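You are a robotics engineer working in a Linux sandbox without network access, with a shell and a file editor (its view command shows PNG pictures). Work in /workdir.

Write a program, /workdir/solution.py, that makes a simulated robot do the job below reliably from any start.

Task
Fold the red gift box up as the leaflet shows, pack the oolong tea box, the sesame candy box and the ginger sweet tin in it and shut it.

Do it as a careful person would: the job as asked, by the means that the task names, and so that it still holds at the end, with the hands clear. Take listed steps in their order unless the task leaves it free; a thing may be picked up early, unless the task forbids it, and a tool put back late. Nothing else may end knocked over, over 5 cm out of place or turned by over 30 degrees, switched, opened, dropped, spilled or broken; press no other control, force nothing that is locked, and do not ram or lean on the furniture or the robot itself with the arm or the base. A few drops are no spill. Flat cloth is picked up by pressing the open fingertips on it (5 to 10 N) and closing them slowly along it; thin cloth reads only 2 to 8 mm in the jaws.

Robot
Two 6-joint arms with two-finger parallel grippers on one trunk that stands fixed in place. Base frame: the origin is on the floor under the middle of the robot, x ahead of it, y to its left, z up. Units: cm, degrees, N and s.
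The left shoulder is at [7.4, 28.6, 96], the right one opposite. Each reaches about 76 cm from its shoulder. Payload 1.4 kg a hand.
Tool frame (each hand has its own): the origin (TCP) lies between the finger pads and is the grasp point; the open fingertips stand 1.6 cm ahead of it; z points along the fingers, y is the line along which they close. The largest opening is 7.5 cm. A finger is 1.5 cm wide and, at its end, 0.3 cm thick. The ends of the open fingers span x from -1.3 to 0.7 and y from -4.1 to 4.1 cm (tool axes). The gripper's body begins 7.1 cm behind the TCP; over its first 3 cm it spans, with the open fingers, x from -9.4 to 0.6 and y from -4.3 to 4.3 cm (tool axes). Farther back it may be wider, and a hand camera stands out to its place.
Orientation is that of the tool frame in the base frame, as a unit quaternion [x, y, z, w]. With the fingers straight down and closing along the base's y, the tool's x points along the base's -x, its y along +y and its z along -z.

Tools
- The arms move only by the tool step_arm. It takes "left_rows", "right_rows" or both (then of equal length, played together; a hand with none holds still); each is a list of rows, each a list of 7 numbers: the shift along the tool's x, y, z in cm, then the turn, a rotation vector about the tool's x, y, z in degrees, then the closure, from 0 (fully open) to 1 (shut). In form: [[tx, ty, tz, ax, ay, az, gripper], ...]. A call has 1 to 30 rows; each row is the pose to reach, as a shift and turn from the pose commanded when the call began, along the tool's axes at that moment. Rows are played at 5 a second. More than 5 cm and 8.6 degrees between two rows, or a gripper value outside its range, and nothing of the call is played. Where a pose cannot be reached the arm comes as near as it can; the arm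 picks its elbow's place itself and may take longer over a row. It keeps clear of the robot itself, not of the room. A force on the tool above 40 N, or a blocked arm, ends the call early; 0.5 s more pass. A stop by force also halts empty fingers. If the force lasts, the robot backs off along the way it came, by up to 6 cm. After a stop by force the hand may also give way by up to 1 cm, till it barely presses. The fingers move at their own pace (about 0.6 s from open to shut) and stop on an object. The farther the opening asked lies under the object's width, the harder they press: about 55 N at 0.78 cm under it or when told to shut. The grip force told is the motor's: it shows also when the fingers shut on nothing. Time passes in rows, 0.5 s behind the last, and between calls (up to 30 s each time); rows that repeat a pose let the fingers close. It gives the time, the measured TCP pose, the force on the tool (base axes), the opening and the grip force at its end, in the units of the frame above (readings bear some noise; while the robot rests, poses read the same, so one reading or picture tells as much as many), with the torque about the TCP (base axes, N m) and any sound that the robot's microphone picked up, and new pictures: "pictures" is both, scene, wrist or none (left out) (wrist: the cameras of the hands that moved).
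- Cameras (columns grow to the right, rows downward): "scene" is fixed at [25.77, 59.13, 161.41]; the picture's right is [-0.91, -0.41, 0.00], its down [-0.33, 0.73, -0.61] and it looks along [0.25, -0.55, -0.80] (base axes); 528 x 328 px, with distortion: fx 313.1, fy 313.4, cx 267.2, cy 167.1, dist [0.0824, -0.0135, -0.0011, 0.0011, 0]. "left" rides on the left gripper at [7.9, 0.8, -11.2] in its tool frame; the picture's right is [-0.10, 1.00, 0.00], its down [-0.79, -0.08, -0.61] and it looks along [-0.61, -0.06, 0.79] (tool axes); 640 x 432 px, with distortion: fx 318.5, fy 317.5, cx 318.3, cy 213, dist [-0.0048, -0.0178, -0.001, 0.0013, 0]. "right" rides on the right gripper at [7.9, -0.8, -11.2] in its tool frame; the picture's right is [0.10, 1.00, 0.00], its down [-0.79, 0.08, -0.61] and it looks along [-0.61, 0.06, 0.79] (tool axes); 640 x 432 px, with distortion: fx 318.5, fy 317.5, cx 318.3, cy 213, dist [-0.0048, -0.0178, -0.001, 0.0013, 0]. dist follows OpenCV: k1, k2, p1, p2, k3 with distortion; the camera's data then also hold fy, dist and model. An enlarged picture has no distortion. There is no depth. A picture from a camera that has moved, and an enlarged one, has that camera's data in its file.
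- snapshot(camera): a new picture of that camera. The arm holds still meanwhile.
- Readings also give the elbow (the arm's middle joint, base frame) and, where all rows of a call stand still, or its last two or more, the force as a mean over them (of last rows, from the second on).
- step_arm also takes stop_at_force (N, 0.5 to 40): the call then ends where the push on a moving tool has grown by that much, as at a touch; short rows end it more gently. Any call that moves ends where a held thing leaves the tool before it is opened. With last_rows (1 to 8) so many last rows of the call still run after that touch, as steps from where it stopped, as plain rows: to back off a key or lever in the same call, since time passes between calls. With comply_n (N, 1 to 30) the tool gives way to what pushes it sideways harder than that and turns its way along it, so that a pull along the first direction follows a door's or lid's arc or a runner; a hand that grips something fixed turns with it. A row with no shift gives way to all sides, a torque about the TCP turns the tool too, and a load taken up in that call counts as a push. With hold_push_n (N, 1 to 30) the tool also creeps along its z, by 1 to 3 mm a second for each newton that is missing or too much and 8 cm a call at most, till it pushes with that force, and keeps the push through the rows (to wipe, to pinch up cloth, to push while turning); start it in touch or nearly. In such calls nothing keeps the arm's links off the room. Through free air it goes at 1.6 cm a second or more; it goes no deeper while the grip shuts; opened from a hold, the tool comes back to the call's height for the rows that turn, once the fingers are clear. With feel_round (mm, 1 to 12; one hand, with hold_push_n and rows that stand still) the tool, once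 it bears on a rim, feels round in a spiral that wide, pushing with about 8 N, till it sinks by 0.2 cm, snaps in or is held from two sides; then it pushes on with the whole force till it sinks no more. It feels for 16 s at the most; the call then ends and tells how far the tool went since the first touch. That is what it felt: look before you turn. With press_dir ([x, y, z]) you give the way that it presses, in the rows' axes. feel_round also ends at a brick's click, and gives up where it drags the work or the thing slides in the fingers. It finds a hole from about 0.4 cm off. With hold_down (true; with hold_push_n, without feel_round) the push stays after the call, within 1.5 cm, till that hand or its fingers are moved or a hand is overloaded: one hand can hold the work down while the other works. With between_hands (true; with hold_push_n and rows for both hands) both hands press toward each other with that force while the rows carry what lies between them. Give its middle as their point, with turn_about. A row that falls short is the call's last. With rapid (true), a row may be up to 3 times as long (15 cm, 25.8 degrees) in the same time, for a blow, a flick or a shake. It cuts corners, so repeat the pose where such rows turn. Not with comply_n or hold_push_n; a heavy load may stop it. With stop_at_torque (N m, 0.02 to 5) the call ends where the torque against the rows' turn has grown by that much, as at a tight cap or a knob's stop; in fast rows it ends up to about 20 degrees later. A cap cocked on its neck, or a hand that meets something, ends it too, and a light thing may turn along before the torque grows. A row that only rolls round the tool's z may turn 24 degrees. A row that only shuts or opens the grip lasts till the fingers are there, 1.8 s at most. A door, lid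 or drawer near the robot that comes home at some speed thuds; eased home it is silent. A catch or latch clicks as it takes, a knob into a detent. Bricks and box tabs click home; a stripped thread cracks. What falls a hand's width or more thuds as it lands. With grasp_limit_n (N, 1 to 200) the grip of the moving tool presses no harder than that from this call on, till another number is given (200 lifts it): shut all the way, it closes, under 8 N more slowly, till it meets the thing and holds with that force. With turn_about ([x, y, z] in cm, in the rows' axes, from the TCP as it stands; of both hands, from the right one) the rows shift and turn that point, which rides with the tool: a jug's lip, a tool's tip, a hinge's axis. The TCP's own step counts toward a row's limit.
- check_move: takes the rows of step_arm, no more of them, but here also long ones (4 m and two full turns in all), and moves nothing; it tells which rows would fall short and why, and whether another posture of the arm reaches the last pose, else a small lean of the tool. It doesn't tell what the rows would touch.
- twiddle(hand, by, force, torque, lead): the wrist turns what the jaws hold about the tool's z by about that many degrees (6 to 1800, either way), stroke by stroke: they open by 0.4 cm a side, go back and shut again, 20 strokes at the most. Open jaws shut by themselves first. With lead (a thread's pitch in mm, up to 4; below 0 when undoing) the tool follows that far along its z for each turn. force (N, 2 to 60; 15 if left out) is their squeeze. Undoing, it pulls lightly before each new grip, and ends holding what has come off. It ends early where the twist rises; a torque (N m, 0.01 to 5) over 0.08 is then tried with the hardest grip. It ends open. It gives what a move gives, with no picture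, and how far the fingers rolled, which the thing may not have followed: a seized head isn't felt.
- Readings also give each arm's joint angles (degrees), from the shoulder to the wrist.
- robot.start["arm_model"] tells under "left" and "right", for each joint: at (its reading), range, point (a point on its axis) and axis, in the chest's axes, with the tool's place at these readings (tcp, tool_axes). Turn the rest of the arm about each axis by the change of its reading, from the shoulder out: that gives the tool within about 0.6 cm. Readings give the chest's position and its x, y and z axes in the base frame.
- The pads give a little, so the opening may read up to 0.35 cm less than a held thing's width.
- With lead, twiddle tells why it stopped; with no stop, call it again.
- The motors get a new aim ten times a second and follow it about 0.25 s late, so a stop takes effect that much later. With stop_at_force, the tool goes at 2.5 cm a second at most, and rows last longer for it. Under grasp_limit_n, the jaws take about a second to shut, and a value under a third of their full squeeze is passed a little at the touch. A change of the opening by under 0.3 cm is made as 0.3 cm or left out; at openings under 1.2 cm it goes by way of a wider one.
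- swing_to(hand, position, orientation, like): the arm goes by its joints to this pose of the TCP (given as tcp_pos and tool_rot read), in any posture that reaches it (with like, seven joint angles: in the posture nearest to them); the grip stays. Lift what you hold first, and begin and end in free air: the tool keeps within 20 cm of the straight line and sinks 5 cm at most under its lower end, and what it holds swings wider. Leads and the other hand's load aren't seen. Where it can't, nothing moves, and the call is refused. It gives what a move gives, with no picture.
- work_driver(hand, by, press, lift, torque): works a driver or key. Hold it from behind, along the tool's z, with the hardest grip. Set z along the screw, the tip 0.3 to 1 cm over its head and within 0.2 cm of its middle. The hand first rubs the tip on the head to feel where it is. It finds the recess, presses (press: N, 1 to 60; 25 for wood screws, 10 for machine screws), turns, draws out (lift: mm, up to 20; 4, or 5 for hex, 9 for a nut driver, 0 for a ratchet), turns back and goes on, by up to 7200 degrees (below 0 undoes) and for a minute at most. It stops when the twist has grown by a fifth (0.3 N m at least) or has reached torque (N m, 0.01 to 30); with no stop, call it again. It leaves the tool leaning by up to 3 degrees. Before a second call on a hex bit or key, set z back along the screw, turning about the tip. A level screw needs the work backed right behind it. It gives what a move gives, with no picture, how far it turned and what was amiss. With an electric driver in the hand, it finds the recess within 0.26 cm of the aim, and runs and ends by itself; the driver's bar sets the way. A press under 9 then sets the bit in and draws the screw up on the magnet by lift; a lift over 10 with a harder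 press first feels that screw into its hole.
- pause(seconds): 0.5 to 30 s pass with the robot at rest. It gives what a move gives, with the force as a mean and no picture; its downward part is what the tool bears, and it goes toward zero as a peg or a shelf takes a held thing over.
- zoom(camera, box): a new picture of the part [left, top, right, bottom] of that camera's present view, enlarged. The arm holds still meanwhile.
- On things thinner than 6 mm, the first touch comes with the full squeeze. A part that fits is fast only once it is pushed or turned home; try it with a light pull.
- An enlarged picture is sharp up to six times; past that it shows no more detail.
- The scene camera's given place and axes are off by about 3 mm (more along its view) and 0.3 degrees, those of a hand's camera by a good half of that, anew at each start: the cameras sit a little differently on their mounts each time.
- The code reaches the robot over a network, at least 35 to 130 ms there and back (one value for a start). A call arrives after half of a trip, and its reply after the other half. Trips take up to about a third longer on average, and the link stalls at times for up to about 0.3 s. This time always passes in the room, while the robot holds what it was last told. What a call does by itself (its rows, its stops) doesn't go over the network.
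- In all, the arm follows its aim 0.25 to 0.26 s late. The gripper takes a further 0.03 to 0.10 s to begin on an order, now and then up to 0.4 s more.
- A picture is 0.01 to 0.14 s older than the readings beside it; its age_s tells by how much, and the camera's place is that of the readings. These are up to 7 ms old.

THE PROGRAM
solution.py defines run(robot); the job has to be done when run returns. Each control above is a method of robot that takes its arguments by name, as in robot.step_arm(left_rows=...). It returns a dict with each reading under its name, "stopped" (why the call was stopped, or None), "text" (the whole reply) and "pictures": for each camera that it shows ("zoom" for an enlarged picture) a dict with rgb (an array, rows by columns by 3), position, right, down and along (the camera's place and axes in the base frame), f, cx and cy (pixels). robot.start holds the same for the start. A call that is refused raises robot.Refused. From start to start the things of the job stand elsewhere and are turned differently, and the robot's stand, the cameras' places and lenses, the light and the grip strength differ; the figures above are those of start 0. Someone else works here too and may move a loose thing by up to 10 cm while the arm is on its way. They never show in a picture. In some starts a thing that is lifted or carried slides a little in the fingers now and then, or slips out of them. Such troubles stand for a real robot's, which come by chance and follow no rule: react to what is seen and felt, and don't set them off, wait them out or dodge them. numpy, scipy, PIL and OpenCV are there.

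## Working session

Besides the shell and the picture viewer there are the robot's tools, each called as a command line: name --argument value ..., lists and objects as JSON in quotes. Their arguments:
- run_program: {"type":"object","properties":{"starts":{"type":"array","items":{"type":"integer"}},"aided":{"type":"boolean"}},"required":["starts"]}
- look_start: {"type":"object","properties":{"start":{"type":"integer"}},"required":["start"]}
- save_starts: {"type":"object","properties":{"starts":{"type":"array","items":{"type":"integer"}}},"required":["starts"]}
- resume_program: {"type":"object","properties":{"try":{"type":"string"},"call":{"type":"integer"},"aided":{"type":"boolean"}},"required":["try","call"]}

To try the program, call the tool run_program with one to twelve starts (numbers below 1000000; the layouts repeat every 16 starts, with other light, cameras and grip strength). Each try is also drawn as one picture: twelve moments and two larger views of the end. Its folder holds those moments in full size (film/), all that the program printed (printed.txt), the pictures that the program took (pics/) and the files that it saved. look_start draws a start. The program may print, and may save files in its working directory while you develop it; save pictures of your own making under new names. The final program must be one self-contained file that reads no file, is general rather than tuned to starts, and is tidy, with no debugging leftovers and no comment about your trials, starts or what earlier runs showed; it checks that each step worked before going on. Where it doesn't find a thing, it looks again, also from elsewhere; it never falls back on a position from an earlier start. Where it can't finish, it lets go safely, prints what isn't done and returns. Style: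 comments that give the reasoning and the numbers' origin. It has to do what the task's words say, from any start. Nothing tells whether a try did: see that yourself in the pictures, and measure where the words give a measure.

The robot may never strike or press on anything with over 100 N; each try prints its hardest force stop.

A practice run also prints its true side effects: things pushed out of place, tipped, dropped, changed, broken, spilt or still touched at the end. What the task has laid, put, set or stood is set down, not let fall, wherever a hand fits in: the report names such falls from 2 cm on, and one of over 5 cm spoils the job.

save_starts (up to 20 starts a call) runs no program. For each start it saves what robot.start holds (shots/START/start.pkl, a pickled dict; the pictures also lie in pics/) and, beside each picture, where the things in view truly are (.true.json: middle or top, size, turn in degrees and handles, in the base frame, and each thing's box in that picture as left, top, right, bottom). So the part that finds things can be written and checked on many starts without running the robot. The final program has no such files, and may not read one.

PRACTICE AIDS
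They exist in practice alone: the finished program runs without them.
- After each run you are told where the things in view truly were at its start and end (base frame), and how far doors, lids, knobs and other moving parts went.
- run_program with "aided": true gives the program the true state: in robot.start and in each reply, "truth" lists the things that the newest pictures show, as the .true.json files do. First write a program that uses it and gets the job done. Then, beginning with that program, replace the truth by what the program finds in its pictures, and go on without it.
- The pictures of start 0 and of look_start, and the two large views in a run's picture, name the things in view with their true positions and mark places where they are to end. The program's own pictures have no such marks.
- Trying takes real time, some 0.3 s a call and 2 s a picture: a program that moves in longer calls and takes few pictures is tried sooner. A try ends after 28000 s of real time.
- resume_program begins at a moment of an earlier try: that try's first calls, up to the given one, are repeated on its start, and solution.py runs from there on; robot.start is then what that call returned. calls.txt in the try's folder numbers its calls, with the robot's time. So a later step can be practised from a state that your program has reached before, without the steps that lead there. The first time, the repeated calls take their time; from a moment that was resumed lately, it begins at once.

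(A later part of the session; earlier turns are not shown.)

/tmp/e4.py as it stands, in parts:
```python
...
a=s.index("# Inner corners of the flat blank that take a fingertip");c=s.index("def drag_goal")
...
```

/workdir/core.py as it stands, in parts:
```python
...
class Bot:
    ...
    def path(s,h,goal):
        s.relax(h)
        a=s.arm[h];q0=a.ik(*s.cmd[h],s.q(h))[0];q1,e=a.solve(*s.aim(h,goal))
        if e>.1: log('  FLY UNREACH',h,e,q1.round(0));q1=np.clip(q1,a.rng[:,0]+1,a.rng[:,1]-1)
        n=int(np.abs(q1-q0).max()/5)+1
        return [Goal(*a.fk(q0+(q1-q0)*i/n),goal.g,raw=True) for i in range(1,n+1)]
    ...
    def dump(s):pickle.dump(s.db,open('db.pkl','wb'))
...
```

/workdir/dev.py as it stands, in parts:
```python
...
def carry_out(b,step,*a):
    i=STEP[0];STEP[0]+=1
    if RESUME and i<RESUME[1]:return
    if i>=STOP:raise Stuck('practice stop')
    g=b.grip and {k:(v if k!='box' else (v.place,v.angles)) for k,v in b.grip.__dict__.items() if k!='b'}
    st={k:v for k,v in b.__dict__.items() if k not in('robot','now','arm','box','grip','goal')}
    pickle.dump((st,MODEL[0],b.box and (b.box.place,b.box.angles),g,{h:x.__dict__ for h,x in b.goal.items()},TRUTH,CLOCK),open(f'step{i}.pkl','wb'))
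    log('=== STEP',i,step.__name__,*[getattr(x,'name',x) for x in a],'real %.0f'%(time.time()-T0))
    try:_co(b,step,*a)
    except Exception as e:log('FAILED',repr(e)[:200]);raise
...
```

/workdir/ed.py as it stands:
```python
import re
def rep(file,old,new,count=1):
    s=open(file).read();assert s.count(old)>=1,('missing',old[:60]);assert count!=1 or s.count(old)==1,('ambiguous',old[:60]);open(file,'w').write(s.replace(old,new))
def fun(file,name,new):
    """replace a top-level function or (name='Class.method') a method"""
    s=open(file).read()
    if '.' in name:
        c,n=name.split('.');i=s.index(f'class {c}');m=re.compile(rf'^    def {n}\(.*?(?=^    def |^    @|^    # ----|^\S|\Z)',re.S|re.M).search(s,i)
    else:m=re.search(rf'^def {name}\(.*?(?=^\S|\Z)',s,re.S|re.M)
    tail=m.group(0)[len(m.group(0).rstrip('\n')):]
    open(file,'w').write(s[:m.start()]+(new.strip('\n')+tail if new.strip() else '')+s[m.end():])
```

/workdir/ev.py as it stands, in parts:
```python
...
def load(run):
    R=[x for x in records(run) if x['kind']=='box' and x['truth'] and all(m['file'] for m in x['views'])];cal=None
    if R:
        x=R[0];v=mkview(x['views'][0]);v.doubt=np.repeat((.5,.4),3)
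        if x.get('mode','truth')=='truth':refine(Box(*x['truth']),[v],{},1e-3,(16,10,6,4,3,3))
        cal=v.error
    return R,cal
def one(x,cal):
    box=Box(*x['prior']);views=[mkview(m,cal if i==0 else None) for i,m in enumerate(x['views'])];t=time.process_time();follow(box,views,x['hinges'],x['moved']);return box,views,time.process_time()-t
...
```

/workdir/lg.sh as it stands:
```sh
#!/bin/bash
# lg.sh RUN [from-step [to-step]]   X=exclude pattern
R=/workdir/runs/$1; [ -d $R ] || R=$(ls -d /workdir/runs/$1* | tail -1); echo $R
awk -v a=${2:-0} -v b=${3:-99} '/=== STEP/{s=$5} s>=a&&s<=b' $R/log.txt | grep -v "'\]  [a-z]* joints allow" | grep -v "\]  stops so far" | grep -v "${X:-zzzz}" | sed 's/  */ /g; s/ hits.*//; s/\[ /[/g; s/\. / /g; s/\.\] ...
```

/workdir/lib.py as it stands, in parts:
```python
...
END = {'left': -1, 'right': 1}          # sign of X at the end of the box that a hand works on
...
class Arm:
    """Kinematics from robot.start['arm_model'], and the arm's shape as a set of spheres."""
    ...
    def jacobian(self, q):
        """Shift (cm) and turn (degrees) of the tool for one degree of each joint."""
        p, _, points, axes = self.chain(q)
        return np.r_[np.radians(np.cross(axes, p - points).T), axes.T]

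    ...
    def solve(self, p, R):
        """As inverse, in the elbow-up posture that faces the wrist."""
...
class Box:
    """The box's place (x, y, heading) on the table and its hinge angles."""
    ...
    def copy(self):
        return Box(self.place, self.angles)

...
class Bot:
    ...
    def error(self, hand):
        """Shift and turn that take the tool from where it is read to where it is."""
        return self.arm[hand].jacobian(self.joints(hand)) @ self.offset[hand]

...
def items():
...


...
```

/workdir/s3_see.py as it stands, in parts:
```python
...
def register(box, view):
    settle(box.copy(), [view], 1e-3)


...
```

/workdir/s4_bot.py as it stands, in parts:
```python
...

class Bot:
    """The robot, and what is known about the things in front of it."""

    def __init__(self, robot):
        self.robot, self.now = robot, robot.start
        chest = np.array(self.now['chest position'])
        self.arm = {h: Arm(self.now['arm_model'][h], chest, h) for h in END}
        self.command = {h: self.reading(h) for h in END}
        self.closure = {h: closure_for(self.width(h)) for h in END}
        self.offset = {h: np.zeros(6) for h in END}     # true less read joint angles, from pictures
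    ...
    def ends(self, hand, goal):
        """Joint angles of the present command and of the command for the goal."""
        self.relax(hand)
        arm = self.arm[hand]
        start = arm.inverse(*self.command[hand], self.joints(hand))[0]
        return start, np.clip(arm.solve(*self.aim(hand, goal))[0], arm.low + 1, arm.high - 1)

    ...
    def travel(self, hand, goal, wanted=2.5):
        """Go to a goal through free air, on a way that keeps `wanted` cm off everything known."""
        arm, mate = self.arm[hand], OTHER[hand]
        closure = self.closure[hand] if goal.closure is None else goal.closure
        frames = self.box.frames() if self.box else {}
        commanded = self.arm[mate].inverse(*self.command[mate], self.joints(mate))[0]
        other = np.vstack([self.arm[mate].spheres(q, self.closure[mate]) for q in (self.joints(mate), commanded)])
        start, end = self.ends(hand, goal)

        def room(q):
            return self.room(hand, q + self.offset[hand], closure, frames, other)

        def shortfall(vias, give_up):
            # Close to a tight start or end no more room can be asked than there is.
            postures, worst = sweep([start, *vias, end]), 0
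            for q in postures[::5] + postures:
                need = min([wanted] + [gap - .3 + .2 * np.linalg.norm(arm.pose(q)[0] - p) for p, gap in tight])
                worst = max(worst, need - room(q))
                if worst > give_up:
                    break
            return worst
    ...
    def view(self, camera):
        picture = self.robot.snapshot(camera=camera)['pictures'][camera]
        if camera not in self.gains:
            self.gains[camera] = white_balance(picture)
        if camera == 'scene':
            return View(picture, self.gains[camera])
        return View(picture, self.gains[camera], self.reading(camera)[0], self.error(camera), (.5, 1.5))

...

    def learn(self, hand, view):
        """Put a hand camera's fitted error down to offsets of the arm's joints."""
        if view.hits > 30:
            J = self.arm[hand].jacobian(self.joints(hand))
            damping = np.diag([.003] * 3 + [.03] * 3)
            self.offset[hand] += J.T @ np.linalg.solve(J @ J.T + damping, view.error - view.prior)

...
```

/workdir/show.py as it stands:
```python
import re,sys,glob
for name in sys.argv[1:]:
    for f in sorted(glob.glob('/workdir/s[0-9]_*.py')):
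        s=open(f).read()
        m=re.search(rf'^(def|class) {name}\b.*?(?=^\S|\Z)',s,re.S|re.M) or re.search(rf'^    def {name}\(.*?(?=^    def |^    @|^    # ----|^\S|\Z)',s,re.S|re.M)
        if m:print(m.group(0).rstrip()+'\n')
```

View /workdir/v.png

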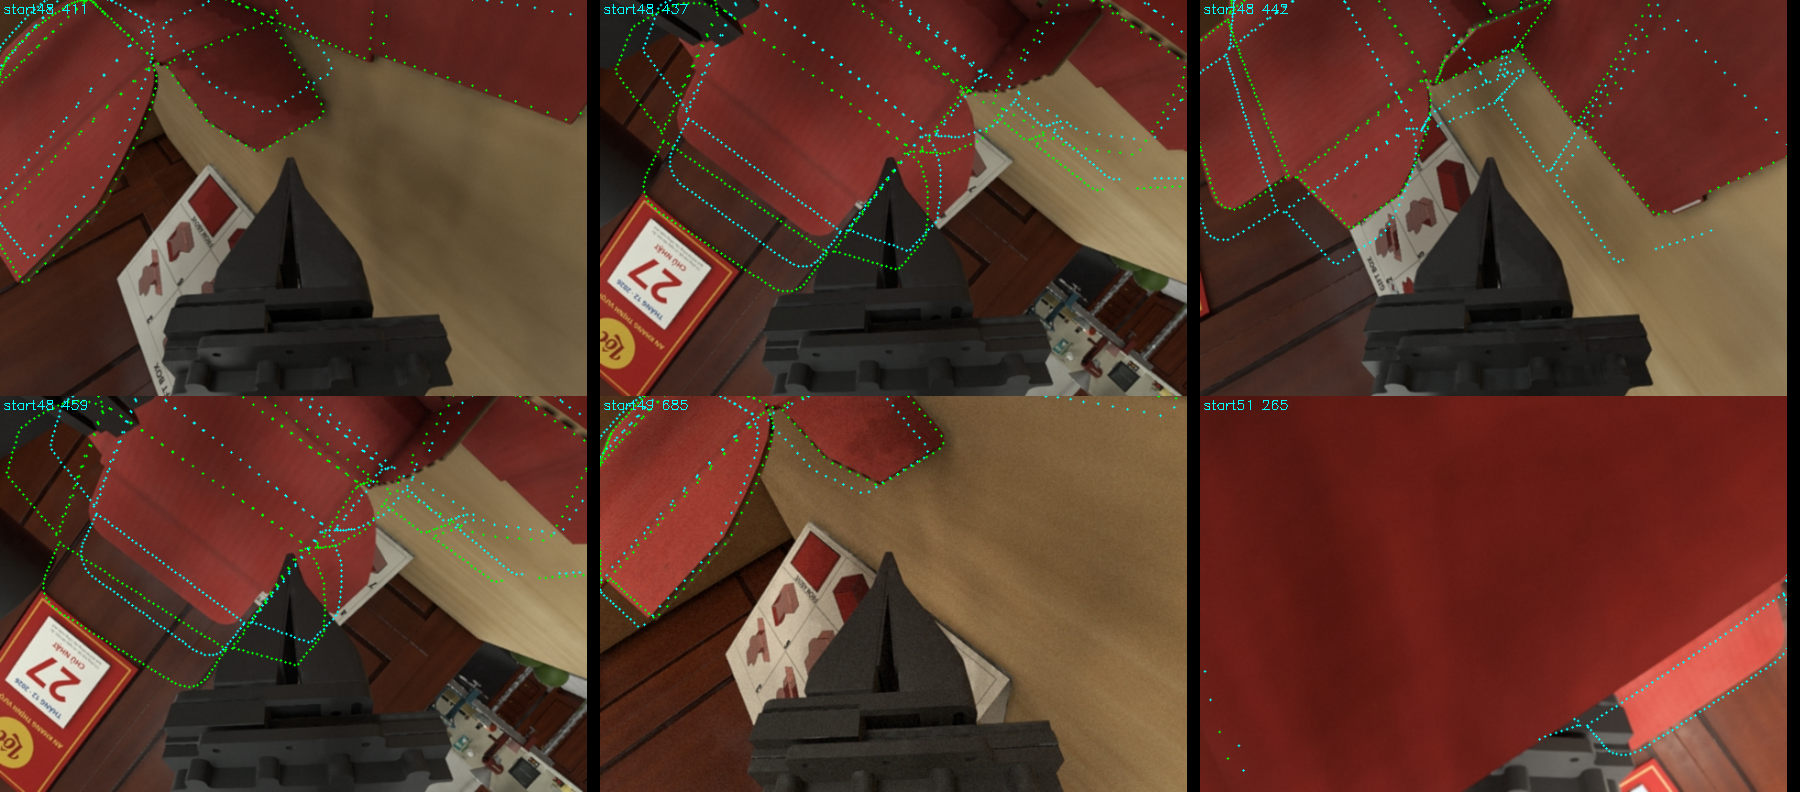

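```bash
cd /workdir && sed -n 404,414p runs/084_start48/calls.txt | cut -c1-200; python3 - <<'E'
from ev import *
R,cal=load('084_start48')
for x in R:
    if 395<x['n']<445:
        m=x['views'][1] if len(x['views'])>1 else None
        print(x['n'],x['where'],x['q']['left'],x['offset']['left'],m and (m['file'][-16:],m.get('age_s'),np.array(m['position']),m['pivot']))
E
grep -h "learn" runs/084_start*/log.txt | awk '$7>30' | sed 's/  */ /g' | cut -c1-120 | awk '{print $4}' | sort | uniq -c | sort -rn | head -20; grep -n "learn" runs/084_start48/log.txt | cut -c1-140 | head -30
```

```text
404 637.2 s step_arm
405 639.3 s step_arm
406 639.3 s zoom
407 644.5 s step_arm
408 644.6 s zoom
409 644.6 s snapshot
410 644.7 s snapshot
411 644.8 s snapshot
412 646.6 s step_arm
413 647.5 s step_arm
414 648.3 s step_arm
402 __init__:1261 [-15.    7.7 101.5  67.4  87.  -17.3] [ 0.9  1.9 -1.9  3.5  3.1  2.3] ('cs/437_right.png', 0.054, array([38. , -3.5, 93.1]), array([37.9,  8.5, 86.8]))
406 hold:1337 [-15.    7.7 101.4  67.4  87.  -17.3] [ 0.9  1.9 -1.9  3.5  3.1  2.3] None
411 stroke:1692 [-15.3  82.5  20.5  70.3  33.3 -13.5] [ 0.9  1.9 -1.9  3.5  3.1  2.3] ('ics/444_left.png', 0.035, array([48. , 38.8, 84.7]), array([58.9, 30.6, 82. ]))
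433 stroke:1696 [  4.9  31.9 141.9 -61.5  70.   42.4] [ 0.6  1.2  2.4  5.2  1.9 -0.4] ('ics/467_left.png', 0.019, array([35.1, 18.4, 82.2]), array([48.8, 17.8, 83.3]))
437 stroke:1709 [  0.2   4.6 151.5 -42.7  67.   37.5] [ 0.6  1.2  2.4  5.2  1.9 -0.4] ('ics/471_left.png', 0.033, array([30.2, 21.4, 89.2]), array([44. , 20.9, 90.5]))
442 stroke:1692 [-21.1  44.6 102.7   7.4  28.5  13.5] [ 0.6  1.2  2.4  5.2  1.9 -0.4] ('ics/475_left.png', 0.033, array([37.2, 35.9, 84.9]), array([49.8, 30.7, 82.5]))
     17 find_blank:1082
     11 stroke:1692
      6 stroke:1709
      6 raise_side:1864
      4 stroke:1696
      4 __init__:1261
      3 raise_side:1860
      3 push_back_wall:1577
      3 overfold_back:1589
      3 lift_side:1813
      3 lift_side:1801
      3 lift_front:1400
      3 fold_back:1633
      2 lift_front:1369
      1 turn_page:1540
      1 stand_back_wall:1825
      1 set_down:2261
      1 make_ready:2311
      1 lift_side:1806
      1 lift_front:1386
2:   7    4.4   learn find_blank:1082 left hits 256 [-0.5 -0.5  0.8  1.1  3.2  1.6]
17:  23   23.3   learn find_blank:1082 right hits 168 [ 0.3 -1.3 -0.  -1.4 -0.1 -0.3]
141: 172  292.9   learn push_back_wall:1577 left hits 36 [ 0.   0.8 -0.1  0.1  0.   0.4]
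191: 237  409.2   learn stroke:1696 right hits 4 [-0.2  0.  -0.1  0.2 -0.1  0.2]
194: 241  411.1   learn stroke:1702 right hits 1 [-0.1  0.   0.1  0.1 -0.3  0.1]
241: 309  529.6   learn stand_back_wall:1825 right hits 94 [-0.7  0.6  0.   0.3  0.4 -0.1]
323: 411  644.5   learn stroke:1692 left hits 69 [-1.9 -0.5 -1.  -1.5  1.5  0.2]
345: 433  661.8   learn stroke:1696 left hits 0 [0. 0. 0. 0. 0. 0.]
348: 437  664.1   learn stroke:1709 left hits 1 [-0.   0.1  0.   0.2  0.   0.1]
351: 442  669.4   learn stroke:1692 left hits 2 [ 0.   0.   0.1 -0.1 -0.   0. ]
363: 455  679.1   learn stroke:1696 left hits 19 [-0.   0.   0.1 -2.  -0.1 -1.2]
367: 459  681.4   learn stroke:1709 left hits 1 [-0.   0.1  0.   0.1  0.   0.1]
370: 464  686.4   learn stroke:1692 left hits 3 [-0.1 -0.2  0.2 -0.1 -0.2 -0.3]
381: 476  695.9   learn stroke:1696 left hits 20 [ 0.2  0.  -0.2 -1.5  1.  -1. ]
385: 480  698.3   learn stroke:1709 left hits 1 [-0.  -0.  -0.1  0.   0.1 -0. ]
388: 485  703.2   learn stroke:1692 left hits 1 [-0.1 -0.2  0.2 -0.1 -0.3 -0.3]
400: 497  712.4   learn stroke:1696 left hits 22 [ 0.1  0.1 -0.1 -1.8  0.4 -0.9]
404: 501  714.9   learn stroke:1709 left hits 1 [-0.   0.   0.   0.1  0.   0. ]
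407: 506  720.0   learn stroke:1692 left hits 3 [-0.1 -0.2  0.3 -0.1 -0.3 -0.3]
418: 518  728.8   learn stroke:1696 left hits 21 [ 0.1  0.  -0.2 -1.6  0.8 -0.8]
422: 522  731.2   learn stroke:1709 left hits 1 [-0.   0.  -0.1  0.1  0.1 -0. ]
```

```bash
cd /workdir && cat > offs.py <<'E'
from ev import *
def work(run):
    R,cal=load(run);out=[]
    st=pickle.load(open(f'runs/{run}/step1.pkl','rb'));M=st[1];arm={h:Arm(M['arm_model'][h],np.array(M['chest position']),h) for h in END}
    for x in R:
        if len(x['views'])<2 or (x['tilt'] or 0)>3:continue
        box,views,_=one(x,cal);T=Box(box.place,{**box.angles,**{k:v for k,v in x['truth'][1].items() if k not in x['stale']}})
        for i,v in enumerate(views[1:]):
            h='left' if 'left' in x['views'][i+1]['file'].split('/')[-1] else 'right'
            if x['closure'][h]>.9 and i==len(views)-2 and len(views)==3 and 'fold_back' not in x['where']:continue
            register(T,v)
            if v.hits>40:out.append((x['n'],x['where'],h,x['q'][h],arm[h].jacobian(x['q'][h]),v.error.copy(),v.prior.copy(),v.hits))
    return run,out
if __name__=='__main__':
    import multiprocessing as mp
    pickle.dump(mp.Pool(2).map(work,[os.path.basename(r) for r in sorted(glob.glob('runs/084_*'))],1),open('offs.pkl','wb'))
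E
time python3 offs.py; cat > offs2.py <<'E'
import pickle,numpy as np
D=pickle.load(open('offs.pkl','rb'))
def fit(J,e,d=(.003,.03)):return J.T@np.linalg.solve(J@J.T+np.diag([d[0]]*3+[d[1]]*3),e)
def test(name,pred):
    E=[]
    for run,out in D:
        for h in('left','right'):
            H=[o for o in out if o[2]==h]
            for i in range(1,len(H)):E.append(np.linalg.norm((H[i][5]-pred(H[:i],H[i]))[:3]))
    print('%-26s n %d'%(name,len(E)),np.percentile(E,[50,75,90,97,99,100]).round(2))
test('as run',lambda P,o:o[6])
def last(d):
    def f(P,o):
        th=np.zeros(6)
        for p in P:th=th+fit(p[4],p[5]-p[4]@th,d)
        return o[4]@th
    return f
for d in((.003,.03),(.03,.1),(.1,.3)):test('last %s'%(d,),last(d))
def gp(L,s0,s1,sc,noise=(.15,.4)):
    def k(a,b):
        return (s0**2+s1**2*np.exp(-np.linalg.norm(a[3]-b[3])/L))*a[4]@b[4].T+np.diag([sc**2]*3+[0]*3)
    def f(P,o):
        P=P[-25:];K=np.block([[k(a,b) for b in P] for a in P])+np.diag(np.tile(np.repeat(noise,3)**2,len(P)))
        return np.hstack([k(o,b) for b in P])@np.linalg.solve(K,np.concatenate([p[5] for p in P]))
    return f
for a in((60,2,.7,.5),(150,2,1,.5),(150,2,.5,.5),(150,2,1,.01)):test('gp %s'%(a,),gp(*a))
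def kern(L,pw):
    def f(P,o):
        th=np.zeros(6);T=[]
        for i,p in enumerate(P):
            if T:w=np.array([(1+(np.linalg.norm(p[3]-x[3])/L)**2)**-pw for x in P[:i]]);th=w@np.array(T)/w.sum()
            T.append(th+fit(p[4],p[5]-p[4]@th))
        w=np.array([(1+(np.linalg.norm(o[3]-x[3])/L)**2)**-pw for x in P]);return o[4]@(w@np.array(T)/w.sum())
    return f
for a in((5,1),(15,1),(15,2)):test('kern %s'%(a,),kern(*a))
E
python3 offs2.py
```

```text
as run                     n 436 [0.41 0.62 0.87 1.14 1.5  2.24]
last (0.003, 0.03)         n 436 [0.39 0.58 0.88 1.18 1.46 2.24]
last (0.03, 0.1)           n 436 [0.38 0.57 0.8  1.07 1.38 2.35]
last (0.1, 0.3)            n 436 [0.41 0.58 0.8  1.09 1.39 2.47]
gp (60, 2, 0.7, 0.5)       n 436 [0.24 0.36 0.49 0.66 0.99 2.98]
gp (150, 2, 1, 0.5)        n 436 [0.25 0.35 0.5  0.66 0.96 3.04]
gp (150, 2, 0.5, 0.5)      n 436 [0.25 0.36 0.49 0.64 0.93 3.05]
gp (150, 2, 1, 0.01)       n 436 [0.28 0.41 0.54 0.91 1.26 2.96]
kern (5, 1)                n 436 [0.3  0.43 0.59 0.96 1.28 2.99]
kern (15, 1)               n 436 [0.32 0.44 0.59 0.96 1.27 2.98]
kern (15, 2)               n 436 [0.3  0.43 0.59 0.97 1.37 3.05]
real	3m4.019s
user	5m59.554s
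sys	0m1.282s
```

```bash
cd /workdir && cat >> offs2.py <<'E'
def gp2(L,s0,s1,sc,s2,L2,noise=(.07,.2)):
    def k(a,b):
        return (s0**2+s1**2*np.exp(-np.linalg.norm(a[3]-b[3])/L))*a[4]@b[4].T+np.diag([sc**2]*3+[0]*3)
    def f(P,o):
        P=P[-25:];K=np.block([[k(a,b)+(a is b)*s2**2*a[4]@a[4].T for b in P] for a in P])+np.diag(np.tile(np.repeat(noise,3)**2,len(P)))
        return np.hstack([k(o,b)+(b is P[-1])*s2**2*np.exp(-np.linalg.norm(o[3]-b[3])/L2)*o[4]@b[4].T for b in P])@np.linalg.solve(K,np.concatenate([p[5] for p in P]))
    return f
for a in((100,2,.6,.5,.3,30),(100,2,.6,.5,.5,30),(100,2,.6,.5,.5,60),(100,2,.6,.5,.5,30,(.15,.3)),(100,2,.6,.5,.4,40,(.1,.3))):test('gp2 %s'%(a,),gp2(*a))
E
python3 offs2.py | tail -5; grep -n "offset" s?_*.py dev.py dry.py | cut -c1-170; python3 show.py Arm | head -80
```

```text
gp2 (100, 2, 0.6, 0.5, 0.3, 30) n 436 [0.25 0.36 0.5  0.68 0.92 2.93]
gp2 (100, 2, 0.6, 0.5, 0.5, 30) n 436 [0.26 0.36 0.5  0.68 0.92 2.91]
gp2 (100, 2, 0.6, 0.5, 0.5, 60) n 436 [0.26 0.36 0.51 0.68 0.93 2.9 ]
gp2 (100, 2, 0.6, 0.5, 0.5, 30, (0.15, 0.3)) n 436 [0.26 0.36 0.5  0.67 0.92 2.93]
gp2 (100, 2, 0.6, 0.5, 0.4, 40, (0.1, 0.3)) n 436 [0.26 0.36 0.5  0.69 0.93 2.94]
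s3_see.py:231:        frames, rows, offsets = box.frames(), [], []
s3_see.py:256:            offsets.append(off * weight)
s3_see.py:259:        J, off = np.vstack(rows), np.concatenate(offsets)
s4_bot.py:13:        self.offset = {h: np.zeros(6) for h in END}     # true less read joint angles, from pictures
s4_bot.py:34:        return self.arm[hand].jacobian(self.joints(hand)) @ self.offset[hand]
s4_bot.py:65:        q = q - self.offset[hand] + self.trim[hand]
s4_bot.py:188:            return self.room(hand, q + self.offset[hand], closure, frames, other)
s4_bot.py:258:        """Put a hand camera's fitted error down to offsets of the arm's joints."""
s4_bot.py:262:            self.offset[hand] += J.T @ np.linalg.solve(J @ J.T + damping, view.error - view.prior)
s4_bot.py:275:        holds the box looks into it too, but its offsets stay as they were when it took hold.
s6_pack.py:207:    """Look down into the box, which also sets the arm's offsets right for working in it."""
dev.py:47:                     tilt=T and TRUTH['red gift box'].get('tilt'),q={h:b.joints(h) for h in END},closure=dict(b.closure),offset=copy.deepcopy(b.offset)),REC);RE
class Arm:
    """Kinematics from robot.start['arm_model'], and the arm's shape as a set of spheres."""
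    JOINTS = [0, 1, 3, 4, 5, 6]         # the third reading belongs to no joint
    WRIST = vec(-4.4, 0, -16.6)         # where the last two axes cross, in the tool frame

    def __init__(self, model, chest, hand):
        self.hand = hand
        self.zero = np.array(model['at'])[self.JOINTS]
        self.low, self.high = np.array(model['range'])[self.JOINTS].T
        self.points = np.array(model['point'])[self.JOINTS] + chest
        self.axes = np.array(model['axis'])[self.JOINTS]
        self.tcp = np.array(model['tcp']) + chest
        self.tool = Rotation.from_matrix(np.array(model['tool_axes']).T).as_matrix()

    def chain(self, q):
        """TCP position and orientation, and a point and the direction of each joint's axis."""
        R, t, points, axes = np.eye(3), np.zeros(3), [], []
        for point, axis, angle in zip(self.points, self.axes, q - self.zero):
            points.append(R @ point + t)
            axes.append(R @ axis)
            turn = rot(axis, angle)
            R, t = R @ turn, t + R @ (point - turn @ point)
        return R @ self.tcp + t, R @ self.tool, np.array(points), np.array(axes)

    def pose(self, q):
        return self.chain(q)[:2]

    def jacobian(self, q):
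        """Shift (cm) and turn (degrees) of the tool for one degree of each joint."""
        p, _, points, axes = self.chain(q)
        return np.r_[np.radians(np.cross(axes, p - points).T), axes.T]

    def inverse(self, p, R, q, rounds=40):
        """Joint angles near q for a pose, and the error left (a radian counts as 20 cm)."""
        for _ in range(rounds):
            p1, R1, points, axes = self.chain(q)
            error = np.r_[p - p1, 20 * Rotation.from_matrix(R @ R1.T).as_rotvec()]
            if np.abs(error).max() < .01:
                break
            J = np.r_[np.cross(axes, p1 - points).T, 20 * axes.T]
            step = np.degrees(J.T @ np.linalg.solve(J @ J.T + np.eye(6), error))
            q = np.clip(q + step * min(1, 25 / np.abs(step).max()), self.low, self.high)
        return q, np.linalg.norm(error)

    def solve(self, p, R):
        """As inverse, in the elbow-up posture that faces the wrist."""
        x, y, _ = p + R @ self.WRIST - self.points[0]
        heading = np.degrees(np.arctan2(y, x)) * self.axes[0][2]
        tried = []
        for roll in (0, 80, -80):
            tried.append(self.inverse(p, R, vec(heading, 30, 80, 50, 90, roll), 25))
            if tried[-1][1] < .03:
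                break
        return min(tried, key=lambda t: t[1])

    def slack(self, q):
        """Degrees left to the nearest joint limit; an elbow under 14 is too straight to push."""
        return min(np.minimum(q - self.low, self.high - q).min(), q[2] - 14)

    def spheres(self, q, closure, load=()):
        """Rows of x, y, z, radius, ending with the upper arm's six. Sizes are from the pictures."""
        p, R, points, axes = self.chain(q)
        half = JAWS / 2 * (1 - closure)
        a_finger = [(.1, .2, 1.2, .45), (-.2, .4, 0, .8), (0, .7, -1.8, 1), (-2, .5, -1.8, 1),
                    (0, 1.1, -4, 1.2), (-2.5, 1, -4, 1.2), (-5.3, 1, -4.2, 1.2),
                    (-8.2, 1, -4.9, 1.1), (-8.2, 1, -7, 1.1), (0, 1, -6, 1.1)]
        hand = [(x, k * (half + y), z, r) for k in (1, -1) for x, y, z, r in a_finger]
        hand += [(x, y, -6.8, 1.5) for x in (-8, -4.2, -.3) for y in (-2.8, 0, 2.8)]    # palm
        hand += [(-4.4, 0, z, 3) for z in (-10, -13, -16, -18.5)]                       # motors
        hand += [(x, -END[self.hand] * x / 10, -12.4, r)                                # camera
                 for x, r in ((8, 1.8), (5, .7), (3, .7), (1, .7))]
        hand = np.array(hand + list(load))
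        wrist = p + R @ self.WRIST
        out = axes[4] * np.sign((points[4] - wrist) @ axes[4])
        up = np.cross(axes[3], points[3] - points[2])
        up *= np.sign(up[2]) / np.linalg.norm(up)
        links = [[*wrist + out * k, 3.1] for k in (5.5, 7.8)]
        links += [[*points[3] + axes[3] * k, 3.2] for k in (-1.5, 1.5)]
        links += [[*points[2] + (points[3] - points[2]) * t + 4 * (1 - t) * up, 3.3]
                  for t in np.linspace(0, .85, 7)]
```

```bash
cd /workdir && python3 - <<'E'
from ed import *
rep('s4_bot.py','''class Bot:
''','''class Offsets:
    """An arm's true joint angles less the read ones, from what its camera has seen.

    About 2 degrees of them are fixed, 0.6 change with the posture and 0.4 with the moment's load
    and play; the scene camera's error adds a fixed 0.5 cm. A Gaussian process sorts these out, so
    that the latest picture counts where it was taken and all the others further off.
    """

    def __init__(self, arm):
        self.arm, self.seen = arm, []

    def shared(self, q):
        """How much of the error at each sighting is found again at joint angles q (square degrees)."""
        return np.array([2 ** 2 + .6 ** 2 * np.exp(-np.linalg.norm(q - there) / 100) for there, _ in self.seen])

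    def add(self, q, error):
        self.seen = self.seen[-39:] + [(q, error)]
        count, J = len(self.seen), np.array([self.arm.jacobian(there) for there, _ in self.seen])
        joints = np.array([self.shared(there) for there, _ in self.seen]) + .4 ** 2 * np.eye(count)
        K = np.einsum('ab,aij,bkj->aibk', joints, J, J) + np.diag([.5 ** 2] * 3 + [0] * 3)[:, None]
        K = K.reshape(6 * count, -1) + np.diag(np.tile([.07 ** 2] * 3 + [.2 ** 2] * 3, count))
        weights = np.linalg.solve(K, np.concatenate([error for _, error in self.seen])).reshape(-1, 6)
        self.pulls, self.shift = np.einsum('aij,ai->aj', J, weights), .5 ** 2 * weights[:, :3].sum(0)

    def at(self, q):
        if not self.seen:
            return np.zeros(6)
        shares, J = self.shared(q), self.arm.jacobian(q)
        shares[-1] += .4 ** 2 * np.exp(-np.linalg.norm(q - self.seen[-1][0]) / 40)
        return shares @ self.pulls + J.T @ np.linalg.solve(J @ J.T + .002 * np.eye(6), (*self.shift, 0, 0, 0))


class Bot:
''')
rep('s4_bot.py',"        self.offset = {h: np.zeros(6) for h in END}     # true less read joint angles, from pictures\n","        self.offsets = {h: Offsets(self.arm[h]) for h in END}\n")
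rep('s4_bot.py',"        return self.arm[hand].jacobian(self.joints(hand)) @ self.offset[hand]","        q = self.joints(hand)\n        return self.arm[hand].jacobian(q) @ self.offsets[hand].at(q)")
rep('s4_bot.py',"        q = q - self.offset[hand] + self.trim[hand]","        q = q - self.offsets[hand].at(q - self.offsets[hand].at(q)) + self.trim[hand]")
rep('s4_bot.py',"""        start, end = self.ends(hand, goal)

        def room(q):
            return self.room(hand, q + self.offset[hand], closure, frames, other)
""","""        start, end = self.ends(hand, goal)
        offset = (self.offsets[hand].at(start) + self.offsets[hand].at(end)) / 2

        def room(q):
            return self.room(hand, q + offset, closure, frames, other)
""")
fun('s4_bot.py','learn','''    def learn(self, hand, view):
        """Keep the error of a hand's pose that its picture has shown, if it has shown enough edges."""
        if view.hits > 30:
            self.offsets[hand].add(self.joints(hand), view.error.copy())
''')
rep('dev.py',",offset=copy.deepcopy(b.offset))",")")
rep('dev.py',"if k not in('robot','now','arm','box','grip','goal')}","if k not in('robot','now','arm','box','grip','goal','offsets')};st['seen']={h:b.offsets[h].seen for h in END}")
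E
sed -n '/st,MODEL\[0\],box,g,goal,tr,ck/,$p' dev.py; cat dry.py; python3 show.py learn
```

```text
    st,MODEL[0],box,g,goal,tr,ck=pickle.load(open(f,'rb'))
    robot.start={**robot.start,**MODEL[0],'pictures':{'scene':st['scene']}};now=dict(robot.start)
    if 'left_tcp_pos' not in now:robot.start.update(robot.r.pause(seconds=.5));robot.start['pictures']={'scene':st['scene']};ck[1]+=1
    _init(b,robot);b.__dict__.update(st);b.box=box and Box(*box);CLOCK[1]=ck[1]
    if TRUTH or MODE!='vision':
        for k,v in tr.items():TRUTH.setdefault(k,v)
    if box and 'red gift box' in tr:BIAS[0]=np.clip(b.box.place-true_box(b).place,-1.3,1.3)
    if g:b.grip=Grip.__new__(Grip);b.grip.__dict__.update(g,b=b,box=Box(*g['box']))
    for h,x in goal.items():b.goal[h]=Goal.__new__(Goal);b.goal[h].__dict__.update(x)
Bot.__init__=d_init
_run=run
def run(robot):
    try:_run(Spy(robot))
    except Exception:log(traceback.format_exc()[-900:]);raise
    log('=== END real %.0f'%(time.time()-T0))
"""kinematics-only dry run of lib.py: python3 dry.py STARTS"""
import json,pickle,sys,time
import lib
from lib import *
np.set_printoptions(precision=1,suppress=True,linewidth=200)
class Fake:
    class Refused(Exception):pass
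    def __init__(s,n):
        s.start=pickle.load(open(f'/workdir/shots/{n}/start.pkl','rb'));T=s.T={}
        for c in('scene','left','right'):
            for t in json.load(open(f'/workdir/shots/{n}/pics/000_{c}.true.json'))['things']:T[t['name']]=t
        s.r=dict(s.start);s.n=s.rows=s.pics=s.t=0;s.told={};s.q={h:np.array(s.r[h+'_joint angles'])[Arm.JOINTS] for h in END};s.g=dict.fromkeys(END,0);s.w=.2
    def step_arm(s,left_rows=None,right_rows=None,**kw):
        b=s.b;rows={h:x for h,x in(('left',left_rows),('right',right_rows)) if x};cmd=dict(b.command);w=np.zeros(6)+99;s.n+=1;F=b.box.frames() if b.box else {}
        n=len(list(rows.values())[0]);assert n<=30;s.t+=n/5+.6
        for i in range(n):
            for h in rows:
                r=np.array(rows[h][i]);p,R=b.command[h];new=(p+R@r[:3],R@from_vector(r[3:6]))
                assert np.linalg.norm(new[0]-cmd[h][0])<5 and np.linalg.norm(to_vector(new[1].T@cmd[h][1]))<8.6
                cmd[h]=new;s.g[h]=r[6];s.q[h]=b.arm[h].inverse(*new,s.q[h])[0]
            if i%2 and i<n-1:continue
            S={h:b.arm[h].spheres(s.q[h],s.g[h]) for h in END}
            for h in rows:
                a=b.arm[h];free=b.goal[h].raw
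                w=np.minimum(w,[s.q[h][2]-14,np.minimum(s.q[h]-a.low,a.high-s.q[h]).min()-3,sphere_gap(S['left'],S['right'])-1,trunk_gap(S[h])-.3,
                   panel_gap(F,S[h])+.3 if free else 9,tray_gap(b.tray,S[h][np.r_[4:10,14:len(S[h])]] if s.packing else S[h])+1.5*s.packing if b.tray is not None else 9])
        if w.min()<0:
            f=sys._getframe(1)
            while f.f_code.co_name in('go','move','park','track','travel','play','approach'):f=f.f_back
            k=f'{f.f_code.co_name}:{f.f_lineno}'+''.join(h[0] for h in rows);s.told[k]=np.minimum(s.told.get(k,99),w)
        s.r=dict(s.r,text='click',stopped=None)
        for h in END:
            p,R=cmd[h];q=s.q[h];g=b.goal.get(h)
            if g is not None and g.force is not None:p,R=g.p,g.R;q=b.arm[h].inverse(p,R,q)[0]
            s.r.update({h+'_tcp_pos':list(p),h+'_tool_rot':list(Rotation.from_matrix(R).as_quat()),h+'_joint angles':list(np.insert(q,2,0)),h+'_width':max(s.w,7.5*(1-s.g[h]))})
        return s.r
    def pause(s,seconds):s.t+=seconds;return s.r
def main(n):
    F=Fake(n);b=F.b=Bot(F);t=F.T['red gift box'];tr=F.T.get('gift tray') or F.T['sesame candy box'];F.packing=0
    def survey(b):b.park('left','right');b.box=Box([*t['centre'][:2],t['yaw']]);b.tray=vec(*tr['centre'][:2],tr['yaw']);b.edge=[21.5,16.5,21.5,20.5,22.5,22.5,21.5,22.5,16.5,21.5,17.5,27.5,31.5,21.5,17.5,21.5][n]
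    def see(*hands,guess=(),moved=1):
        F.pics+=1+len(hands)
        for k,(a,_) in dict(guess).items():b.box.angles[k]={140:150,141:150,143:150,145:150,120:134}.get(a,a)
        if 'left back ear' in guess and b.angle('back wall')>140:b.box.angles.update({h+' back ear':-63 for h in END})
        if 'tuck flap' in guess and guess['tuck flap'][0]==58:b.box.angles['lid']=-11
    def look(h):F.pics+=1
    def tracks(b,goal):
        T=_t(b,goal);d0,d1=[T['left'][i]-T['right'][i] for i in(1,-2)];a=wrap(np.degrees(np.arctan2(*d1[::-1])-np.arctan2(*d0[::-1])))
        F.next=vec(*T['left'][-2]+rot_z(a)[:2,:2]@(b.box.place[:2]-T['left'][1]),b.box.place[2]+a);return T
    def fb(b):b.box.place=F.next;F.drags+=1;F.pics+=4;return True
    def fi(b,it):x=F.T[it.name];it.place=vec(*x['centre'][:2],74.4,x['yaw']);F.w=it.size[1];F.packing=1
    F.drags=0;lib.survey=survey;b.see=see;b.look=look;lib.drag_tracks=tracks;lib.find_blank=fb;lib.find_item=fi;lib.fit_item=lambda *a:True;b.view=lambda c:0
    out=[];bp=b.best_place;b.best_place=lambda *a:out.append(bp(*a)) or out[-1];plans=[];lib.plan_grasp=lambda *a:plans.append(_pg(*a)) or plans[-1];t0=time.process_time()
    for what,step,*a in job():
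        if step is fold_wing:F.w=.2;F.packing=0
        try:step(b,*a)
        except Stuck as e:print('STUCK',what,e);break
    print(n,'calls',F.n,'pics',F.pics,'t %.0f'%F.t,'cpu %.0f'%(time.process_time()-t0),'drags',F.drags,*out,[tuple(int(x) for x in p) for p in plans])
    print('   ','; '.join(k+' '+' '.join('%s%.1f'%(nm,x) for nm,x in zip(('elbow','limit','arms','trunk','panel','tray'),w) if x<0) for k,w in F.told.items()))
_t=drag_tracks;_pg=plan_grasp
for n in sys.argv[1:]:main(int(n))
    def learn(self, hand, view):
        """Put a hand camera's fitted error down to offsets of the arm's joints."""
        if view.hits > 30:
            J = self.arm[hand].jacobian(self.joints(hand))
            damping = np.diag([.003] * 3 + [.03] * 3)
            self.offset[hand] += J.T @ np.linalg.solve(J @ J.T + damping, view.error - view.prior)
Traceback (most recent call last):
  File "<stdin>", line 50, in <module>
  File "/workdir/ed.py", line 10, in fun
    tail=m.group(0)[len(m.group(0).rstrip('\n')):]
         ^^^^^^^
AttributeError: 'NoneType' object has no attribute 'group'
```

```bash
cd /workdir && cat s6_pack.py; W=150 N=40 ./lg.sh 084_start54 3 3 | sed -n 8,34p
```

```text
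# -------------------------------------------------------------------------------------- packing

PADS = vec(0, 0, .9)    # the middle of the pads' bearing on a low thing, in the tool frame
HOLD = 1.15             # its height over the thing's bottom, which leaves the tips 0.5 cm clear
PACK_PLACE = (40, 12, -122)


class Item:
    """A thing to pack: its size, and the spot in the box over which the hand lets it go.

    The three lie side by side, clear of where the wings and the tuck flap will come down. The
    fingers thicken upward, so near a wall the hand has to lean away from it by `lean`.
    """

    def __init__(self, name, colour, size, spot, lean):
        self.name, self.colour, self.size, self.spot, self.lean = name, colour, size, spot, lean
        self.round = size[0] == size[1]
        self.place = None       # x, y, z of the middle of its bottom, and its heading

    def outline(self):
        if self.round:
            return self.size[0] / 2 * np.c_[cos(np.arange(0, 360, 15)), sin(np.arange(0, 360, 15))]
        return rectangle(*self.size[:2])

    def corners(self, place):
        flat = self.outline() @ rot_z(place[3])[:2, :2].T
        return np.vstack([np.c_[flat, np.full(len(flat), z)] for z in (0, self.size[2])]) + place[:3]


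def items():
    return [Item('oolong tea box', 'green', (11.5, 4.6, 2.2), (-1.6, 2.9), 17),
            Item('sesame candy box', 'yellow', (10, 4.4, 1.8), (-2.7, -2.3), -17),
            Item('ginger sweet tin', 'orange', (5, 5, 1.8), (5.2, -1.8), -14)]


def patch(view, item, expected):
    """The item's silhouette: the hull of its colour's blob near `expected`, which fills in print
    and glare. The tin's gold rim reads as yellow."""
    mask = cv2.morphologyEx(view.colour(item.colour), cv2.MORPH_OPEN, np.ones((3, 3), np.uint8))
    if item.round:
        mask = np.maximum(mask, view.colour('yellow') * cv2.dilate(mask, np.ones((15, 15), np.uint8)))
    count, labels = cv2.connectedComponents(np.uint8(cv2.morphologyEx(mask, cv2.MORPH_CLOSE, np.ones((5, 5)))))
    nearness = np.exp(-cv2.distanceTransform(1 - expected, cv2.DIST_L2, 3) / 60)
    weights = np.bincount(labels.ravel(), (mask * nearness).ravel(), count)[1:]
    inside = np.bincount(labels.ravel(), expected.ravel(), count) / np.bincount(labels.ravel(), None, count).clip(1)
    silhouette = np.zeros(mask.shape, np.uint8)
    if count > 1:
        blobs = [1 + weights.argmax(), *(1 + np.flatnonzero(inside[1:] > .8))]
        cv2.fillConvexPoly(silhouette, cv2.convexHull(cv2.findNonZero(np.uint8(np.isin(labels, blobs)))), 1)
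    return silhouette


def search_item(b, item, views):
    """Look for the item's colour and shape all over the table."""
    seen = np.max([view.from_above(view.colour(item.colour), 2) for view in views], 0) * (MAP[..., 1] > -48)
    place, match = best_match(seen, -.3 * seen, [item.outline()], [0] if item.round else range(0, 180, 6))
    if match < .25:
        return False
    on_tray = (np.abs((place[:2] - b.tray[:2]) @ rot_z(b.tray[2])[:2, :2]) < (8, 12)).all()
    item.place = vec(*place[:2], TABLE + (.4 if on_tray else .15), place[2])
    return True


def fit_item(item, view, height=True):
    """Fit the item's outline to its silhouette; tells whether the two agree. With `height` its
    size in the picture gives its distance too, which makes up for the arm's own error."""
    camera = view.camera()

    def covered(place):
        hull = cv2.convexHull(np.int32(16 * project(camera, item.corners(place)).clip(-999, 1999)))
        return cv2.fillConvexPoly(np.zeros(view.red.shape, np.uint8), hull, 1, shift=4)

    def cost(place):
        """One less the overlap of the two, over their union."""
        outline = covered(place)
        both = cv2.countNonZero(cv2.bitwise_and(outline, mask))
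        union = cv2.countNonZero(outline) + cv2.countNonZero(mask) - both
        return 1 - both / max(union, 1) + .004 * (place[2] - item.place[2]) ** 2

    place, ray = item.place.copy(), item.place[:3] - camera['position']
    level = [(1, 0, 0, 0), (0, 1, 0, 0)] + [(0, 0, 0, 10)] * (not item.round)
    deep = level + [(*ray / np.linalg.norm(ray), 0)] * height
    for axes, sizes in ((level, (3, 1.5, .7, .3)), (deep, (.6, .3, .15, .07))):
        mask = patch(view, item, covered(place))
        place = descend(cost, place, axes, sizes)
    if cost(place) > (.4 if height else .75) or mask.sum() < 300:
        return False
    item.place = place
    return True


def over_item(item, heading, tilt, lean, height=0, width=6.6):
    """The right hand astride the item, its camera toward `heading` and its fingers tilted away.
    Higher up it keeps to the camera's side, which brings the whole item into the picture."""
    heading += 0 if item.round else wrap(item.place[3] - heading, 180)
    R = rot_z(heading) @ rot_x(lean) @ aimed(180, tilt, 0)
    place = item.place[:3] + rot_z(heading) @ (ramp(height, (1, 0), (8, 4)), 0, HOLD + height)
    return Goal(place - R @ PADS, R, closure_for(width))


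def into_box(b, item, tilt, spot, width):
    """The way down into the box: through its middle, then aside and leaning, until the item's
    lower edge touches the floor. Tilted, the hand's broad back clears the left wall."""
    low = 2 * HALF_CARD + HOLD * cos(item.lean) + item.size[1] / 2 * abs(sin(item.lean))
    return [b.at((spot[0], y, z), rot_x(lean) @ aimed(180, tilt, 0), closure_for(width), PADS)
            for y, z, lean in ((-.8, 12, 4), (.2 * spot[1], 8, .2 * item.lean), (.6 * spot[1], 5.5, .6 * item.lean),
                               (spot[1], 4.2, item.lean), (spot[1], low, item.lean))]


def hand_gaps(b, goal, frames):
    """How well the right hand fits at a goal: its reach, and its room to the box, the trunk, the
    things on the table and the cabinet on the right."""
    q, miss = b.arm['right'].solve(goal.p, goal.R)
    S = b.arm['right'].spheres(q, goal.closure)
    return [b.arm['right'].slack(q) / 5 - 4 * miss, panel_gap(frames, S) + .5, trunk_gap(S) + .5,
            (S[20:, 2] - S[20:, 3]).min() - TABLE - 2.6, (S[:, 1] - S[:, 3] + 49 + 99 * (S[:, 0] < b.edge + 26)).min()]


def plan_grasp(b, item):
    """The heading, tilt and lean of the hand that suit both the tray and the box best."""
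    frames = b.box.frames()

    def cost(goals):
        gaps = np.array([hand_gaps(b, goal, frames) for goal in goals]).min(0)
        return (np.maximum(2 - gaps, 0) ** 2).sum()

    headings = range(0, 360, 30) if item.round else (item.place[3], item.place[3] + 180)
    plans = []
    for tilt in range(15, 41, 5):
        placing = cost(into_box(b, item, tilt, item.spot, item.size[1] + 1))
        plans += [(placing + .02 * abs(lean) + cost([over_item(item, heading, tilt, lean, z) for z in (0, 8)]), heading, tilt, lean)
                  for heading in headings for lean in (0, 10, -10)]
    return min(plans)[1:]


def find_item(b, item):
    """Search the scene and the right hand's view; failing that, look again from elsewhere."""
    for place in (None, (32, -30, 98), (36, -12, 104), (30, -42, 100)):
        if place:
            b.travel('right', Goal(place, DOWN, 0))
        if search_item(b, item, [b.view('scene'), b.view('right')]):
            return
    raise Stuck(f'the {item.name} is nowhere to be seen')


def pick(b, item):
    """Home in on the item with the hand's camera and lift it with a light grip; gives the tilt."""
    def over(*how):
        return over_item(item, heading, tilt, lean, *how)

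    def shift():
        """By how much a new picture moves the item's corners; None if it does not show the item."""
        before = item.corners(item.place)
        if fit_item(item, b.view('right')):
            return np.abs(item.corners(item.place) - before).max()

    for _ in range(4):      # till it is seen where it was expected
        heading, tilt, lean = plan_grasp(b, item)
        b.travel('right', over(8))
        moved = shift()
        if moved is None or moved < 3:
            break
    for _ in range(4):
        if moved is not None and moved < 5:
            b.track('right', over(3.2), speed=2)
            moved = shift()
        if moved is None or moved < .7:
            break
    if moved is None or moved > 1.5:
        item.place = None
        return None
    b.track('right', over(2.8), over(1), over(0), speed=1.2)
    b.move('right', *[over(0, 0)] * 8, grasp_limit_n=9)
    if abs(b.width('right') - item.size[1]) > .7:
        b.move('right', *[over(0)] * 3, over(8))
        item.place = None
        return None
    p, R = over(0).p, over(0).R
    b.load['right'] = [(*R.T @ (corner - p), .3) for corner in item.corners(item.place)]
    b.move('right', over(1, 0), over(5, 0), speed=1.5)
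    return tilt


def set_down(b, item, tilt):
    """Carry the item into the box, allowing for any slip in the fingers, and let it go."""
    def way(width, slip=np.zeros(3)):
        return [goal.shifted(-slip) for goal in into_box(b, item, tilt, item.spot, width)]

    b.approach('right', lambda: way(0)[0])
    p, R = b.pose('right')
    item.place = vec(*p + R @ PADS - (0, 0, HOLD), b.box.place[2])
    unslipped = item.place[:3].copy()
    fit_item(item, b.view('right'))
    if b.width('right') < 1:
        raise Dropped
    slip = b.box.R @ np.clip(b.box.R.T @ (item.place[:3] - unslipped), (-2, 0, -.8), (2, 0, 0))
    b.track('right', *way(0, slip)[1:], speed=1.5)
    b.load['right'] = []
    opened = way(item.size[1] + 1.1, slip)
    b.move('right', *[opened[-1]] * 4)
    b.move('right', *opened[-2::-1], speed=1.5)
    b.relax('right')


def look_in(b):
    """Look down into the box, which also sets the arm's offsets right for working in it."""
    b.approach('right', lambda: over_box(b))
    b.look('right')


def over_box(b):
    return b.at((2.5, -1, 13), rot_x(4) @ aimed(180, 14, 0), 0, PADS)


def lies_in_box(b, item):
    """Whether the item is seen on the box's floor, short of its walls."""
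    look_in(b)
    item.place = vec(*b.box.origin + b.box.R @ (*item.spot, 2 * HALF_CARD), b.box.place[2])
    if not fit_item(item, b.view('right'), height=False):
        item.place = None
        return False
    return (np.abs((item.corners(item.place) - b.box.origin) @ b.box.R)[:, :2] < (10.3, 7.2)).all()


def pack(b, item):
    """An item that slips out on the way is found and picked up again."""
    tilt = None
    for _ in range(7):
        try:
            if not b.load['right']:
                if item.place is None:
                    find_item(b, item)
                tilt = pick(b, item)
            if b.load['right']:
                set_down(b, item, tilt)
                if lies_in_box(b, item):
                    return
        except (Dropped, Bumped):
            if abs(b.width('right') - item.size[1]) > .7 or not b.load['right']:
                b.load['right'] = []
            b.back_off('right')
            if not b.load['right'] and lies_in_box(b, item):
                return
    raise Stuck(f'the {item.name} cannot be brought into the box')


def make_ready(b):
    """Turn the box so that the right arm reaches into it along its length."""
    keys = [('right', into_box(b, item, 25, item.spot, 0)[i]) for item in items() for i in (0, -1)]
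    keys += [('right', over_box(b)), ('right', Grip.pose(b.box, 'right', True))]
    hold(b, 'right', b.best_place(PACK_PLACE, keys), wide=True)
    let_go(b)
    look_in(b)
286  go carry:1297 l tip [-6.3 14.8 3.4] goal [-6.1 14.8 3.6] F [-1.2 -0.1 -0.1] w 0.21
287  go press:1302 l tip [-5.7 -7.7 3.2] goal [-5.6 -6.9 3.6] F [1.6 -3.5 12.5] w 0.21
288  see hold:1337 [43.5 22.3 -87 ] err [0.2 -0.1 -0.2] back=88(88)
289  go stroke:1692 r tip [17.4 12.3 5.2] goal [18.3 11.8 5.1] F [0.5 1.1 -0.2] w 0.00
293  see stroke:1692 [43.5 22.3 -87.1] err [0.1 -0 -0.2] Rbackear=-40(-40)
293  learn stroke:1692 right
294  go stroke:1694 r tip [13.5 13.1 2.8] goal [13.3 13.3 2.5] F [2.8 -6.1 2.6] w 0.00
295  go stroke:1695 r tip [13.9 11.5 1.4] goal [13 11.8 2.5] F [-0.5 2.7 -1.4] w 0.00
296  go stroke:1695 r tip [14.2 10.4 1.8] goal [13.8 10.8 2.7] F [3.6 -3 1.4] w 0.00
297  go stroke:1695 r tip [14.3 9.7 2.8] goal [14.4 9.7 2.9] F [-0.1 6.3 -1.8] w 0.00
298  go stroke:1695 r tip [14.4 8.2 3.1] goal [14.7 8.5 3.1] F [0.7 -1 1 ] w 0.00
299  go stroke:1695 r tip [14.4 6.8 3.4] goal [14.8 7.2 3.3] F [-0.9 3.7 -2 ] w 0.00
300  go stroke:1695 r tip [14.4 5.6 3.7] goal [14.7 5.9 3.5] F [-0.5 2.9 -0.9] w 0.00
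301  go stroke:1695 r tip [14.4 5.2 3.9] goal [14.6 4.9 3.2] F [-0.9 4.3 -0.8] w 0.00
302  go stroke:1695 r tip [14.5 5.2 4 ] goal [14.2 4 3.3] F [-0.3 6.7 -1.9] w 0.00
303  go stroke:1695 r tip [14.6 5.2 3.9] goal [13.5 3.5 3.3] F [4.9 6.4 -0.4] w 0.00
304  go stroke:1695 r tip [14.5 5.3 4 ] goal [12.7 3.1 3.3] F [9.7 5.2 2.8] w 0.00
305  go stroke:1695 r tip [13.9 5.5 4 ] goal [11.9 2.9 3.3] F [12.5 4.3 5 ] w 0.00
306  go stroke:1695 r tip [13.7 5.7 4 ] goal [11.1 2.9 3.5] F [14 3.7 5.7] w 0.00
307  go stroke:1695 r tip [13.4 5.8 4 ] goal [10.4 2.9 3.8] F [16.3 4.4 6 ] w 0.00
308  go stroke:1695 r tip [13.5 5.8 4 ] goal [9.6 2.6 4 ] F [18.4 4.2 6.5] w 0.00
309  go stroke:1695 r tip [13.5 5.8 4 ] goal [8.8 2.5 4.2] F [20.5 3.7 6.9] w 0.00
310  go stroke:1695 r tip [13.2 6.2 3.9] goal [7.9 2.7 4.3] F [22.3 1.3 7.3] w 0.00
311  go stroke:1695 r tip [13.1 6.7 4 ] goal [7.2 3.1 4.3] F [20.6 1.4 8.1] w 0.00
312  go stroke:1695 r tip [12.6 7.4 4 ] goal [6.6 3.7 4.3] F [19.9 2.9 9.6] w 0.00
316  see stroke:1696 [43.1 24.9 -80.5] err [-0 -0.1 -0.7] tilt 1 back=105(109) Rbackear=-15(11) Rfrontear=-3(2)
316  MISS stroke:1696 Rbackear -15(11)
```

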